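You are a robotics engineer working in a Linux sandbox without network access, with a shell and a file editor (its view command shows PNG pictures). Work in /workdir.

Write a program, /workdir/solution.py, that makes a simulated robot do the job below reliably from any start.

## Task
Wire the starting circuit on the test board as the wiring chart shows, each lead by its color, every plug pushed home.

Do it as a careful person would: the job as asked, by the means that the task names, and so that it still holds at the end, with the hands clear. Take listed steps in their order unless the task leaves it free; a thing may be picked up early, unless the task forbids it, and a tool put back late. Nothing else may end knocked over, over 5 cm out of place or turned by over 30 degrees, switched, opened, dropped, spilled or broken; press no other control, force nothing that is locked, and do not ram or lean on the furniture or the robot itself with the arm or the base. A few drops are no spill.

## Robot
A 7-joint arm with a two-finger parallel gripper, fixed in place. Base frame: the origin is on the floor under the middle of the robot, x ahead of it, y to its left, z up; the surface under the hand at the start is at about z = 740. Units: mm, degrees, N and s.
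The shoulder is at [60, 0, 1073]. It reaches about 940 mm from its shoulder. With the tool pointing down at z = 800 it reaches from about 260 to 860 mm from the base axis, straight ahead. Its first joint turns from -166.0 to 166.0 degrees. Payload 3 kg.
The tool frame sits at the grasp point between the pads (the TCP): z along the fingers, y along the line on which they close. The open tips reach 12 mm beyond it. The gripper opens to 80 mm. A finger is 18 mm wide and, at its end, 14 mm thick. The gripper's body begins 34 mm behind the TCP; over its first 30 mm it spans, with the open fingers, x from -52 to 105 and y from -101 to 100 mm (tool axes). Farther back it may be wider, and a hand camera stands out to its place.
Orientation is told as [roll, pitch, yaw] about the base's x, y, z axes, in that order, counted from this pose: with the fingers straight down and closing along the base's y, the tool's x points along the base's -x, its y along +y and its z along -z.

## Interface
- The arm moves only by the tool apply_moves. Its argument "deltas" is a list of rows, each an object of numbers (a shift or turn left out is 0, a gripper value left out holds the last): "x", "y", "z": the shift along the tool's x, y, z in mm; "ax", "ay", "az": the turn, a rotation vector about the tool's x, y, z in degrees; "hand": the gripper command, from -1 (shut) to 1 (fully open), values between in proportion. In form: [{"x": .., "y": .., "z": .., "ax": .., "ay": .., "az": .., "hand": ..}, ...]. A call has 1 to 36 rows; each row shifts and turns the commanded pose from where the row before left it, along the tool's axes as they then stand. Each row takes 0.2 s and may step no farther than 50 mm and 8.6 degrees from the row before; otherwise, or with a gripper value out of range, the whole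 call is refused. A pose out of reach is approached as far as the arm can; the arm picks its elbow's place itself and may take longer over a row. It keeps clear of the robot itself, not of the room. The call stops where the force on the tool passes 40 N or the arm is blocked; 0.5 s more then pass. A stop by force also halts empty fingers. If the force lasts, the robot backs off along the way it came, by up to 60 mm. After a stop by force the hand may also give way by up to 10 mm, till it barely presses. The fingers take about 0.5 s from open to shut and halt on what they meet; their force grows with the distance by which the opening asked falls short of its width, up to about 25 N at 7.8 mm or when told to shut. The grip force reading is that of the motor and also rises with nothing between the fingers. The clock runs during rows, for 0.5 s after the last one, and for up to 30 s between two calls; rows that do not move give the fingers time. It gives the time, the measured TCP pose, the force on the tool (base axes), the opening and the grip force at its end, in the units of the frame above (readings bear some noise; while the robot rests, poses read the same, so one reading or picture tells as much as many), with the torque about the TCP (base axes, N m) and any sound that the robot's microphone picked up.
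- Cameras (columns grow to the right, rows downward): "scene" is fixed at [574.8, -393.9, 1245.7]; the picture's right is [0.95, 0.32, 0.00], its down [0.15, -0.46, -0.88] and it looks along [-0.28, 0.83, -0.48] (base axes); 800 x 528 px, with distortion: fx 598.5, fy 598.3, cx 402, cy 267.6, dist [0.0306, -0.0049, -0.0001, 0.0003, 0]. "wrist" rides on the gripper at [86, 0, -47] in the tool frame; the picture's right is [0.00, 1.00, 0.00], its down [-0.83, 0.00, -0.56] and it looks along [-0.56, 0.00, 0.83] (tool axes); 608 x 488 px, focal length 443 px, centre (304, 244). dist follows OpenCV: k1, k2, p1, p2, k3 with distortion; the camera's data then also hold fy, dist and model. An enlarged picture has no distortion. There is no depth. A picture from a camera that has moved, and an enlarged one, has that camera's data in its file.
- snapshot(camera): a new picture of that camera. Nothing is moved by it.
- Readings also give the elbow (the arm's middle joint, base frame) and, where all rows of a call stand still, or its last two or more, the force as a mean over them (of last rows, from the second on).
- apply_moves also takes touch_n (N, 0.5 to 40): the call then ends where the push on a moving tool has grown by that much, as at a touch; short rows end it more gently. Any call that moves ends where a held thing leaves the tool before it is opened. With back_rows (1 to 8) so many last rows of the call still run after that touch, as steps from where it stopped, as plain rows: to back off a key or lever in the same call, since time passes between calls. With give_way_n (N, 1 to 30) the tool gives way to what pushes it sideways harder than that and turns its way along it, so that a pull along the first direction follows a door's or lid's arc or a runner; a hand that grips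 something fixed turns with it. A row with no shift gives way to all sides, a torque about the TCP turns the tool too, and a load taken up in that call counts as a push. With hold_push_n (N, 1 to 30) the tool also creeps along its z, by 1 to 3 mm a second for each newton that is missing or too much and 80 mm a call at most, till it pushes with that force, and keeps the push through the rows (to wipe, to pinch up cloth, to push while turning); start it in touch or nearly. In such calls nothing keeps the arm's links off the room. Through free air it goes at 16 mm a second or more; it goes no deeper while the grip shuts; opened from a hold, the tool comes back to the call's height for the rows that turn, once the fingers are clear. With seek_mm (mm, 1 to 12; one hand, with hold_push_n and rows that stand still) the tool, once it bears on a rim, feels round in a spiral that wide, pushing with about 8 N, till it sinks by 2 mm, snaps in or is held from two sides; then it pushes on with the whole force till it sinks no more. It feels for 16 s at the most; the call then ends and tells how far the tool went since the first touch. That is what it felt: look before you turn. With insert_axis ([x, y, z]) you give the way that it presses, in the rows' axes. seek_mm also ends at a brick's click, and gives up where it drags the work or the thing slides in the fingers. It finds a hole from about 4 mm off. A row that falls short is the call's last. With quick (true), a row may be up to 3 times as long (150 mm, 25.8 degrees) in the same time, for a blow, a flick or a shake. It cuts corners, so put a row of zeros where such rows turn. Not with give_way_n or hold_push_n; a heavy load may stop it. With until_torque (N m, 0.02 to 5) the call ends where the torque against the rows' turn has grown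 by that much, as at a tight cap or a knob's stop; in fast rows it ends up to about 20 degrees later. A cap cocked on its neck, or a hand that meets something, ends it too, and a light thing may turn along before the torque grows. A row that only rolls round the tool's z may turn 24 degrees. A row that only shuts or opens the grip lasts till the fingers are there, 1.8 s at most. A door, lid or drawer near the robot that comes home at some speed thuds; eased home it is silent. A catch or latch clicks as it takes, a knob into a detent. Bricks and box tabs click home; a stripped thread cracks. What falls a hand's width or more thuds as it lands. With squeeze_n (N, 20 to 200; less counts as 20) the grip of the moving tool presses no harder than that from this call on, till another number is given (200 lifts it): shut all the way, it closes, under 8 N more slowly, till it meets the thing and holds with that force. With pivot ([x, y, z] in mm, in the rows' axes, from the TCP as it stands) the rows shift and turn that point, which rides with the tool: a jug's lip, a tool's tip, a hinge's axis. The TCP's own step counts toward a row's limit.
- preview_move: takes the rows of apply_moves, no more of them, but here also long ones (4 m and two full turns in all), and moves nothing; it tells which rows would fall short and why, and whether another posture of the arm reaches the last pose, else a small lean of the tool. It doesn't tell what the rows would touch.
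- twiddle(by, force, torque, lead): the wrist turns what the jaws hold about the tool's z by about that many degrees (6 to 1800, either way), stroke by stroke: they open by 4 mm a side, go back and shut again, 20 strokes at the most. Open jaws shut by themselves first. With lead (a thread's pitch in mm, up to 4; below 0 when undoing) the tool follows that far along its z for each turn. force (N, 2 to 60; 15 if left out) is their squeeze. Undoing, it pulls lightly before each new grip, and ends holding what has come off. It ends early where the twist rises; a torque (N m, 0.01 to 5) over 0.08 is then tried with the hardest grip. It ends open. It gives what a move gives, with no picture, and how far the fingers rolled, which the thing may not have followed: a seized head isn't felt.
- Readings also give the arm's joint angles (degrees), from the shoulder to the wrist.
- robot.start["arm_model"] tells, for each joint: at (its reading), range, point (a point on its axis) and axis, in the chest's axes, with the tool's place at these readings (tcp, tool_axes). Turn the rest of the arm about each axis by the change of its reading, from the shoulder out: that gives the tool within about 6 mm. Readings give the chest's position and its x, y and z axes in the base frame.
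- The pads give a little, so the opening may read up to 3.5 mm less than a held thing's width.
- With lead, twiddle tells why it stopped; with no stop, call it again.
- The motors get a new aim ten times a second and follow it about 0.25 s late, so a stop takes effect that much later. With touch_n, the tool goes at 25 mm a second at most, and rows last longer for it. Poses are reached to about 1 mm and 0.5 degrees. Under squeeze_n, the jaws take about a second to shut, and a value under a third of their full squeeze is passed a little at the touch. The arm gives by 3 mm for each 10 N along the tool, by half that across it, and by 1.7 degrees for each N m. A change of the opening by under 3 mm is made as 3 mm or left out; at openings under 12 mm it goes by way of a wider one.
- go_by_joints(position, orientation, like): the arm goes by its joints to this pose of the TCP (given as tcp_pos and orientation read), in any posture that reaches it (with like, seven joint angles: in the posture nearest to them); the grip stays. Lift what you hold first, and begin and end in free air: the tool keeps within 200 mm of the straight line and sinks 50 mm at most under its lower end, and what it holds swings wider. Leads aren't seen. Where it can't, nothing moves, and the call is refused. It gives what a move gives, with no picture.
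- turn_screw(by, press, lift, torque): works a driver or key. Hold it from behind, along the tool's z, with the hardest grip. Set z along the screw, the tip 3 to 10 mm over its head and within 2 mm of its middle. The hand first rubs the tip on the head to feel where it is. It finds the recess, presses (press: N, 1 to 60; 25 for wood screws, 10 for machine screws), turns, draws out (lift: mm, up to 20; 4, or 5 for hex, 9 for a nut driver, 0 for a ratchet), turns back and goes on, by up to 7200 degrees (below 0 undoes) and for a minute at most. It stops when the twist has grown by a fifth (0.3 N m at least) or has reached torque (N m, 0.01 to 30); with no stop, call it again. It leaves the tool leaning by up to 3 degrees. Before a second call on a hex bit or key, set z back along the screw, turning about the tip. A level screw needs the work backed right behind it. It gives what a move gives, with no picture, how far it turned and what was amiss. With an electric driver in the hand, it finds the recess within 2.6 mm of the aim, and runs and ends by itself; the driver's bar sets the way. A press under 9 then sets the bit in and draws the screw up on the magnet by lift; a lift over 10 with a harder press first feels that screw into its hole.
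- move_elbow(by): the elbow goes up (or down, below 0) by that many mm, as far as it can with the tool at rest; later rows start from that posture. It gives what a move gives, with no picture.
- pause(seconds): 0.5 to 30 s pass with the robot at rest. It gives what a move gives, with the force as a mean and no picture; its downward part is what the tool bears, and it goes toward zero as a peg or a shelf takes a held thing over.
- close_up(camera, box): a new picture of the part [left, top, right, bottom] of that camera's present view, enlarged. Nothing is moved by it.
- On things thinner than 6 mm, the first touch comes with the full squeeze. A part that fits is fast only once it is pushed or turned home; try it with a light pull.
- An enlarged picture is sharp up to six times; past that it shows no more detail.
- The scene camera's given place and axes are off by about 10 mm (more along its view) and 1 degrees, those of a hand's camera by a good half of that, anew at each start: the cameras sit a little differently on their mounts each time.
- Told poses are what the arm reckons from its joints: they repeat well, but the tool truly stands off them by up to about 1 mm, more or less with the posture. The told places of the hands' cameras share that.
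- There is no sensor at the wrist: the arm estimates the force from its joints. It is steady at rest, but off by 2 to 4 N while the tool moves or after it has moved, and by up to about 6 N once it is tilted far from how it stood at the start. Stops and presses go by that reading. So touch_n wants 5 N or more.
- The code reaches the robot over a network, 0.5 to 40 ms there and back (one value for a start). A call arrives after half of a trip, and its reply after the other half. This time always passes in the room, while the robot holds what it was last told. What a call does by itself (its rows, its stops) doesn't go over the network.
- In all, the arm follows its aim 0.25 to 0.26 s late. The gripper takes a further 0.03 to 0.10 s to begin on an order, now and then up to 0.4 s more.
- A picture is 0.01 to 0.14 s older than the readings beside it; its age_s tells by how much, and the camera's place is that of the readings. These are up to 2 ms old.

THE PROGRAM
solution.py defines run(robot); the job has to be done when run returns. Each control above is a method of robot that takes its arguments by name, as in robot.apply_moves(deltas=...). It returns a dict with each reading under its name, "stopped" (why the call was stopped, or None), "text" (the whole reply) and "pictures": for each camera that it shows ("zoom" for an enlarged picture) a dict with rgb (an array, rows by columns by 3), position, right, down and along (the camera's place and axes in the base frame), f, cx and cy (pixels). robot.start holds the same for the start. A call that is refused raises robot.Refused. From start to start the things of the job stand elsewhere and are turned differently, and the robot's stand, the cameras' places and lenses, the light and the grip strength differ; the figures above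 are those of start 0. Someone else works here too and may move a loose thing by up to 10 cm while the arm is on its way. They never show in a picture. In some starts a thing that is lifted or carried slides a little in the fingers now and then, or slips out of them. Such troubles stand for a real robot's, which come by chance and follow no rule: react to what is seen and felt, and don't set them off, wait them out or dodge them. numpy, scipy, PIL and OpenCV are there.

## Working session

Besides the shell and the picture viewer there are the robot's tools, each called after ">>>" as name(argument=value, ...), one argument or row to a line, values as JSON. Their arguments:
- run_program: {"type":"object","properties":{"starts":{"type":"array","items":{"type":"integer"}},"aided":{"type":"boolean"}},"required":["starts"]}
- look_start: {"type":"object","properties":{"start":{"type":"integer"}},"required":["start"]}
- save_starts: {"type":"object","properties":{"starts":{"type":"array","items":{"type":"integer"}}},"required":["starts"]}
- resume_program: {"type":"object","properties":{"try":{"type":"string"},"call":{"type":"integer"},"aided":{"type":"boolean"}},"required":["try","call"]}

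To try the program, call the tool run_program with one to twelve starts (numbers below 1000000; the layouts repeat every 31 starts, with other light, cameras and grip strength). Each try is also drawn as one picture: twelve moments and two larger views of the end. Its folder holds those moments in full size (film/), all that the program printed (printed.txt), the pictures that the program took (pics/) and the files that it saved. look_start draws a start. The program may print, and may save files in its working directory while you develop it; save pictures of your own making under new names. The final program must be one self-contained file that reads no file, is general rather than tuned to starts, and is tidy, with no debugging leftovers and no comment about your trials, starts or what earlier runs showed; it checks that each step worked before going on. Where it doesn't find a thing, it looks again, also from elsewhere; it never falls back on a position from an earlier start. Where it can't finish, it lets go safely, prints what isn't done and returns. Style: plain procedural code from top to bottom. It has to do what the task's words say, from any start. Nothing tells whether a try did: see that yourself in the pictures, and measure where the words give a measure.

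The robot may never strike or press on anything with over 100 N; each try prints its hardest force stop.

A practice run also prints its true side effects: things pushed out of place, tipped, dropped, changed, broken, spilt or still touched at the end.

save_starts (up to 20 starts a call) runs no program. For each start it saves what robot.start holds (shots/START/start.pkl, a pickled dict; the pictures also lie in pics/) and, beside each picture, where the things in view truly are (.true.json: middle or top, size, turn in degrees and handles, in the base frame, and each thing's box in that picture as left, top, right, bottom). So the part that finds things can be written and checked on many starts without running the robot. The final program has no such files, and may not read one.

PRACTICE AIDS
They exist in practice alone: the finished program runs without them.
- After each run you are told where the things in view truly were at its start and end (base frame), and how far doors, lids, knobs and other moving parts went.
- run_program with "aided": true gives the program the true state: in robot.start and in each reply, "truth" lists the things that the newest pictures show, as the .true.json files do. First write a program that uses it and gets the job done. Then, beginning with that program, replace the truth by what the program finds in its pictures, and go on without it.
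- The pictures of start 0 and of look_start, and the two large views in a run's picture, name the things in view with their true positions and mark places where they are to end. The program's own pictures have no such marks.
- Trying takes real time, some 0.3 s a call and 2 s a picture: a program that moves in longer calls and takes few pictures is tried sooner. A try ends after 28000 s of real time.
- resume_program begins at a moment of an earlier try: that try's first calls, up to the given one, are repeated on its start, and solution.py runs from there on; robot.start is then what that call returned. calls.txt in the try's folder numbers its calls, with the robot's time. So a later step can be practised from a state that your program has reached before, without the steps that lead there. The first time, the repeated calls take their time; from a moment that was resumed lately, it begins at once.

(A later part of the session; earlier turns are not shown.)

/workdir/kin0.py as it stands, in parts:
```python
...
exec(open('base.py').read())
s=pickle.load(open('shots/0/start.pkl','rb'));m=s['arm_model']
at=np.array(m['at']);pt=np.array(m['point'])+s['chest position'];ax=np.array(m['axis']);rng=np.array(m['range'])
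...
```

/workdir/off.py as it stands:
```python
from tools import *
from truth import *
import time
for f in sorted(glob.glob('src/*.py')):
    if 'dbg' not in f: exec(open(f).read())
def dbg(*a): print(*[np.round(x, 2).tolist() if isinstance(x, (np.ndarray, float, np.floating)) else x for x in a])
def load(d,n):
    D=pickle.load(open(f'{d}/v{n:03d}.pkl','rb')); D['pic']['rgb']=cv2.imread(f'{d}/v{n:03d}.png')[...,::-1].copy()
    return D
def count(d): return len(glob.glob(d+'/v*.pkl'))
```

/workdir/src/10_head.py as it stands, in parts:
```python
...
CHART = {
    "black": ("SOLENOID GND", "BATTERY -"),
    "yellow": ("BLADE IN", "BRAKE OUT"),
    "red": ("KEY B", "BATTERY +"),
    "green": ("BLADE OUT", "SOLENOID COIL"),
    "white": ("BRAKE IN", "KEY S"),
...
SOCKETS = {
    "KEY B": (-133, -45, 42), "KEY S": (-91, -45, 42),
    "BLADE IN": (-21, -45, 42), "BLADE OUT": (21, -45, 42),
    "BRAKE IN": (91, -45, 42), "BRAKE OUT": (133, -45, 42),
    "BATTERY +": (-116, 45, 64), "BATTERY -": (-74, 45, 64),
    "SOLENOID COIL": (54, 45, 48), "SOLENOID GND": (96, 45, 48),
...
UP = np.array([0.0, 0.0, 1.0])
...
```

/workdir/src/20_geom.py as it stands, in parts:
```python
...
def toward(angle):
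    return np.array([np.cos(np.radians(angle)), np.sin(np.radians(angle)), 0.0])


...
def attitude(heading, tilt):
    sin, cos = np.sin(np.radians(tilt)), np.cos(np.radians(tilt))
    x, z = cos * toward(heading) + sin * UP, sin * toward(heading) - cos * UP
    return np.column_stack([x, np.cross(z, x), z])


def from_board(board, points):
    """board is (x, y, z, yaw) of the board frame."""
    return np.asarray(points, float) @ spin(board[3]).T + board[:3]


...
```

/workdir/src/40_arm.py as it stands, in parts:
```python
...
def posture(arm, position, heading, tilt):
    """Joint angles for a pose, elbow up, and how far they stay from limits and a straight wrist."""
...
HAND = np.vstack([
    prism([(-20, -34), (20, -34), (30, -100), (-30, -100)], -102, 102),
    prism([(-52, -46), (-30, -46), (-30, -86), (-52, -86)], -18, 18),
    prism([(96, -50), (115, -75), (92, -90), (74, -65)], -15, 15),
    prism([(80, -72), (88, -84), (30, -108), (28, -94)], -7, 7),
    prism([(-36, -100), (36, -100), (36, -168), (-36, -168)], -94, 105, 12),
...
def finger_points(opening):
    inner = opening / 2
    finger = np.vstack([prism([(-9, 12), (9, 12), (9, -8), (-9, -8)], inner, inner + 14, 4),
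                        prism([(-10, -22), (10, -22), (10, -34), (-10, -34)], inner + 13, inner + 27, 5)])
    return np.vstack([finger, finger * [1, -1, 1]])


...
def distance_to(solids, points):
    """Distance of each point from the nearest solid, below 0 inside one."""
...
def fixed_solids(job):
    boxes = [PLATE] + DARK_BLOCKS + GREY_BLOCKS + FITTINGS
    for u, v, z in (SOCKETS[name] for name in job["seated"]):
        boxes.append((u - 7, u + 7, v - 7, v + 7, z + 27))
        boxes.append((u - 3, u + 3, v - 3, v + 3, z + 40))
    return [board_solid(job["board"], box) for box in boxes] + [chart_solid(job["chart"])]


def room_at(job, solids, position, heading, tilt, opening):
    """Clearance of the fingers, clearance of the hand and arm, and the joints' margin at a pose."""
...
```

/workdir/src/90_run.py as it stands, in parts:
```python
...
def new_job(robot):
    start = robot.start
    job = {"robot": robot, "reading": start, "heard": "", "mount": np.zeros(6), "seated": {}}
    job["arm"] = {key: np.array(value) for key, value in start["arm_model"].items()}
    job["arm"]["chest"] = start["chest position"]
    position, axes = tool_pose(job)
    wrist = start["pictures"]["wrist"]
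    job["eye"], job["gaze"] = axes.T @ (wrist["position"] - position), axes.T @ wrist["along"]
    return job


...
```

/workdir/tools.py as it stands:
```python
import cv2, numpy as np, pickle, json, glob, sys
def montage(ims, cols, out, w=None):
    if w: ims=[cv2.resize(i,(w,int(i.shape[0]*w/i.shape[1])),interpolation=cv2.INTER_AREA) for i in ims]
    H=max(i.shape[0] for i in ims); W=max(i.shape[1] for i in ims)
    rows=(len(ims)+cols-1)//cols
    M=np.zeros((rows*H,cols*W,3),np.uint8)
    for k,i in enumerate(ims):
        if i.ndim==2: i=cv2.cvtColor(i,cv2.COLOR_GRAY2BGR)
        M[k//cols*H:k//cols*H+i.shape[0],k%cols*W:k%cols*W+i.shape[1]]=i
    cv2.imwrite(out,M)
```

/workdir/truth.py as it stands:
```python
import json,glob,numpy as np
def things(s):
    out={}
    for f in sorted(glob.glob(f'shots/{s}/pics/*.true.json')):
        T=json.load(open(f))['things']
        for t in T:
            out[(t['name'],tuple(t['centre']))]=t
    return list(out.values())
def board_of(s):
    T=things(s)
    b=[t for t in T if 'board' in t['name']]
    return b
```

View /workdir/tmp/m1.png

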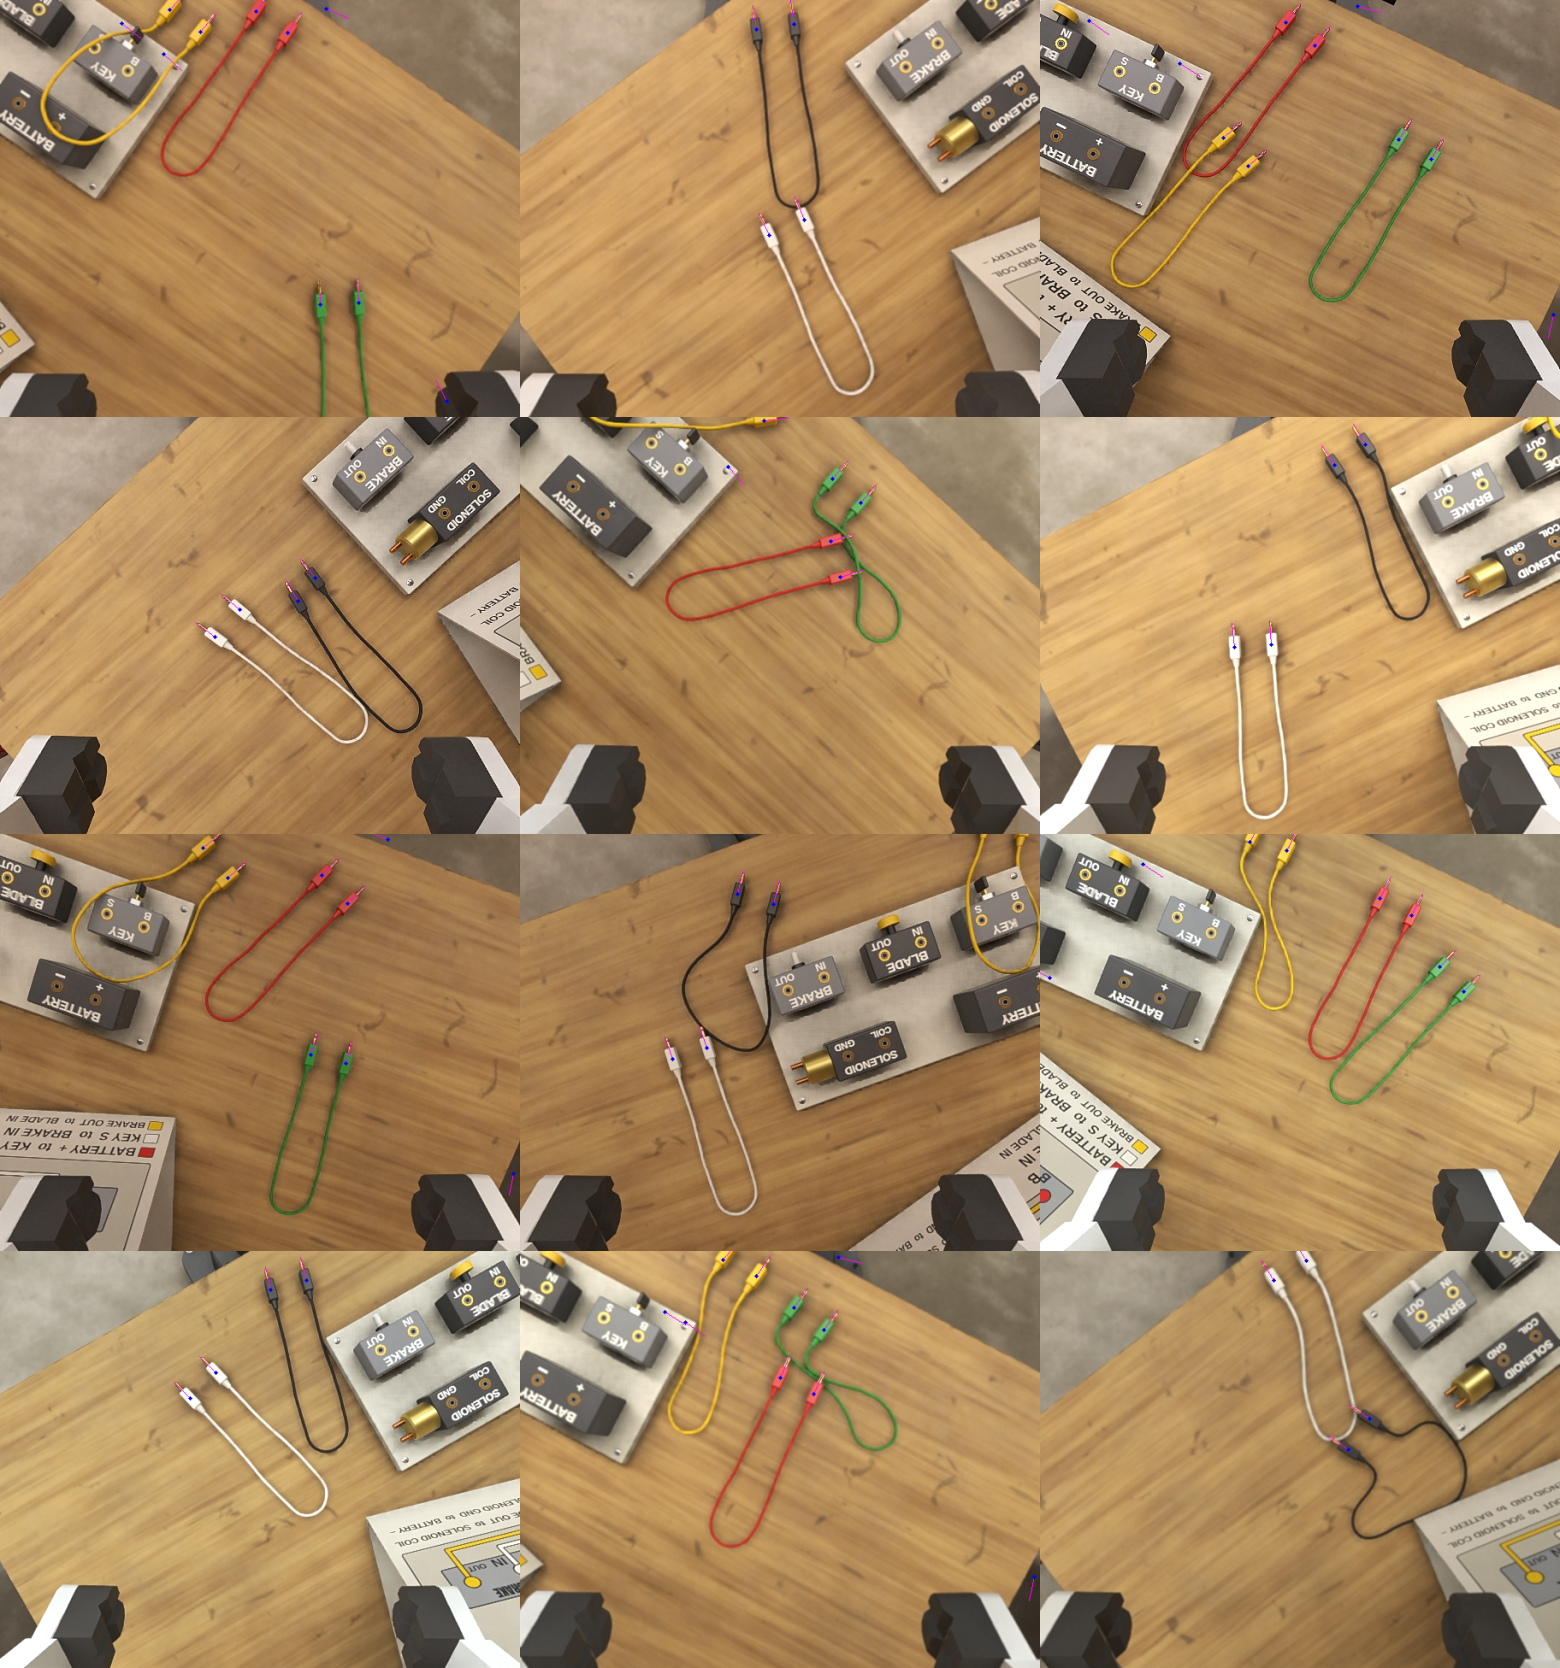

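```bash
cd /workdir && ls runs; ls runs/011*/pics runs/007*/pics | tr '\n' ' '; python3 -c "
from tools import *
fs=sorted(glob.glob('runs/007*/pics/*zoom.png'))+sorted(glob.glob('runs/011*/pics/*zoom.png'))
print(fs)
fs=sorted(glob.glob('runs/007*/pics/*wrist.png'))[1:4]+fs[:6]
montage([cv2.imread(f) for f in fs],3,'tmp/m1.png',w=500)"
```

```text
003_start0
004_start0
005_start0
006_start0
007_start0
008_start0
009_start0
010_start0
011_start0
012_start1
012_start12
012_start13
012_start24
012_start25
012_start7
runs/007_start0/pics: 000_scene.json 000_scene.png 000_wrist.json 000_wrist.png 016_scene.json 016_scene.png 018_wrist.json 018_wrist.png 020_wrist.json 020_wrist.png 033_wrist.json 033_wrist.png 034_zoom.json 034_zoom.png 039_wrist.json 039_wrist.png 041_scene.json 041_scene.png  runs/011_start0/pics: 000_scene.json 000_scene.png 000_wrist.json 000_wrist.png 020_zoom.json 020_zoom.png 024_zoom.json 024_zoom.png 029_zoom.json 029_zoom.png 033_zoom.json 033_zoom.png 038_zoom.json 038_zoom.png 042_zoom.json 042_zoom.png 047_zoom.json 047_zoom.png 051_zoom.json 051_zoom.png 056_zoom.json 056_zoom.png 060_zoom.json 060_zoom.png 065_zoom.json 065_zoom.png 069_zoom.json 069_zoom.png ['runs/007_start0/pics/034_zoom.png', 'runs/011_start0/pics/020_zoom.png', 'runs/011_start0/pics/024_zoom.png', 'runs/011_start0/pics/029_zoom.png', 'runs/011_start0/pics/033_zoom.png', 'runs/011_start0/pics/038_zoom.png', 'runs/011_start0/pics/042_zoom.png', 'runs/011_start0/pics/047_zoom.png', 'runs/011_start0/pics/051_zoom.png', 'runs/011_start0/pics/056_zoom.png', 'runs/011_start0/pics/060_zoom.png', 'runs/011_start0/pics/065_zoom.png', 'runs/011_start0/pics/069_zoom.png']
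```

View /workdir/tmp/m1.png

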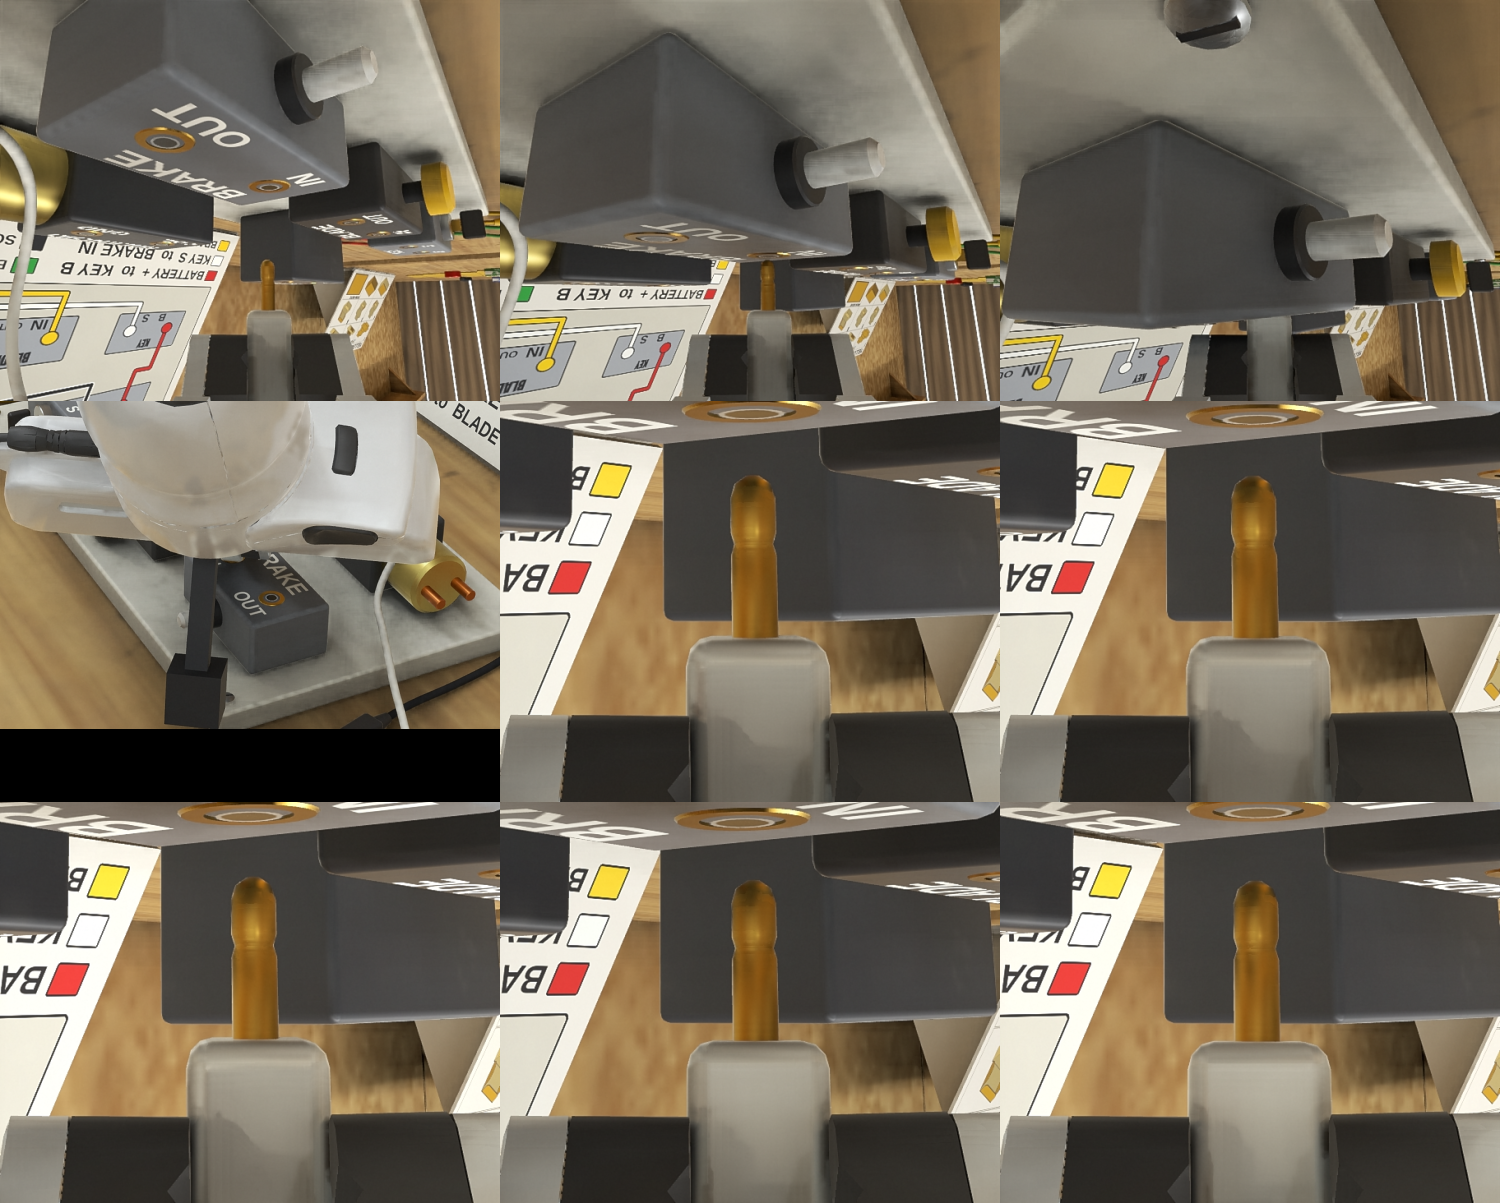

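```bash
cd /workdir && cat > t_order.py <<'EOF'
from off import *
import itertools
s=pickle.load(open('shots/0/start.pkl','rb'))
arm={k:np.array(v) for k,v in s['arm_model'].items()}; arm['chest']=s['chest position']
names=list(SOCKETS); H=np.arange(-180,180,10)   # heading in the board frame; 0 = right, -90 = toward robot
for base in ((0,-500),(115,-440),(-130,-490),(-90,-620),(60,-560)):
    board=np.array([-base[1],base[0],740,-90.]); chart=np.append(from_board(board,[30,250,0]),-90)
    job=dict(arm=arm,board=board,chart=chart,seated={})
    fixed=fixed_solids(job)
    C=np.zeros((10,len(H))); M=C.copy(); D=np.zeros((10,len(H),10))
    for i,n in enumerate(names):
        for j,h in enumerate(H):
            hd=h+board[3]; p=from_board(board,SOCKETS[n])+UP*21+9.5*toward(hd)
            f,c,m=room_at(job,fixed,p,hd,-41,22); C[i,j]=c; M[i,j]=min(m,posture(arm,p+UP*80,hd,-41)[1])
            pts=np.vstack([HAND,finger_points(22)])@attitude(hd,-41).T+p
            for k,o in enumerate(names):
                job['seated']={o:0}; D[i,j,k]=distance_to(fixed_solids(job)[-3:-1],pts).min()
            job['seated']={}
    if base==(0,-500):
        print('        ',' '.join('%4d'%h for h in H if -70<=h<=150))
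        for i,n in enumerate(names): print('%-8s'%n[-8:],' '.join('%4d'%c if m>6 else '   .' for c,m,h in zip(C[i],M[i],H) if -70<=h<=150))
    else: print(base,[(n[-5:],H[M[i]>6].min().item(),H[M[i]>6].max().item()) for i,n in enumerate(names) if (M[i]>6).any() and i in (0,5,6,9)])
    pickle.dump((C,M,D),open(f'tmp/order_{base[0]}.pkl','wb'))
T=[pickle.load(open(f,'rb')) for f in glob.glob('tmp/order_*.pkl')]
res=[]
for order in itertools.permutations(CHART):
    seq=[names.index(x) for c in order for x in CHART[c]]
    w=[min((np.minimum(C[i],D[i][:,seq[:k]].min(1) if k else 99)*(M[i]>6)).max() for C,M,D in T) for k,i in enumerate(seq)]
    res.append((sorted(w),''.join(c[0] for c in order),np.round(w).astype(int).tolist()))
res.sort(reverse=True)
for r in res[:12]+res[-2:]: print(r[1:])
EOF
python3 t_order.py
```

```text
          -70  -60  -50  -40  -30  -20  -10    0   10   20   30   40   50   60   70   80   90  100  110  120  130  140  150
KEY B       .    .    .    .    .    0   -4   -4   -4    1    1  -10  -19  -20  -13   -7   -5   -4   11   11   11   11   11
KEY S       .    .    .    .    4    3   -4   -4   -4    1    0    5   11   -2   -8   -7   -5   -7  -10   -8    6   11    .
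BLADE IN    .    .    .   31   13    4   -4   -4   -4    1   -6  -10  -10  -10    1   12   11   -7  -13  -23  -23    .    .
LADE OUT    .    .    .   22    8    5   -4   -4   -4    1   -5  -10  -10  -10  -10   -3    0   19    9   -8  -22    .    .
BRAKE IN    .    .   33   33   33   33   28   28   27   27   22    7    2   -4   -4   -1    0   -3   -7   -6    .    .    .
RAKE OUT    .    .   40   40   41   42   43   41   31   28   28   27   27   16    8    3    3   -3  -10    .    .    .    .
ATTERY +    .    .    .    .    .   21   19   19   19   24   33   28   14    3   -3   -7   -6   -7   -3    3   17   27    .
ATTERY -    .    .    .    .   17   12   11   11   11   11   24   28   14    3   -3   -7   -6   -7   -3    3   14   27    .
OID COIL    .    .    .    1    1   14   10   11   10   15   27   20    6   -4  -11  -15  -14  -15  -11   -4    6    .    .
NOID GND    .    .    .   25   34   34   34   34   32   30   29   20    6   -4  -11  -15  -14  -15  -11   -4    .    .    .
(115, -440) [('KEY B', 0, 160), ('E OUT', -30, 130), ('ERY +', -10, 160), ('D GND', -40, 130)]
(-130, -490) [('KEY B', -40, 130), ('E OUT', -60, 100), ('ERY +', -40, 130), ('D GND', -50, 100)]
(-90, -620) [('KEY B', -20, 130), ('E OUT', -50, 100), ('ERY +', -30, 120), ('D GND', -170, 100)]
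(60, -560) [('KEY B', 0, 150), ('E OUT', -40, 120), ('ERY +', -10, 140), ('D GND', -30, 130)]
('wgyrb', [33, 12, 13, 28, 10, 30, 12, 28, 25, 22])
('gwyrb', [20, 28, 33, 9, 10, 30, 12, 28, 25, 22])
('wyrgb', [33, 12, 12, 30, 12, 28, 8, 20, 25, 22])
('wygrb', [33, 12, 12, 30, 8, 20, 12, 28, 25, 22])
('wrgby', [33, 12, 12, 34, 13, 28, 30, 22, 5, 30])
('wgrby', [33, 12, 13, 28, 12, 34, 30, 22, 5, 30])
('wrgyb', [33, 12, 12, 34, 13, 28, 5, 30, 25, 22])
('wgryb', [33, 12, 13, 28, 12, 34, 5, 30, 25, 22])
('gwrby', [20, 28, 33, 9, 12, 34, 30, 22, 5, 30])
('gwryb', [20, 28, 33, 9, 12, 34, 5, 30, 25, 22])
('wrygb', [33, 12, 12, 34, 5, 30, 8, 20, 25, 22])
('rgwby', [12, 34, 20, 28, 33, 1, 30, 22, 5, 30])
('bygwr', [35, 28, 5, 44, 7, 0, 0, 0, 0, 4])
('bgywr', [35, 28, 7, 0, 5, 44, 0, 0, 0, 4])
```

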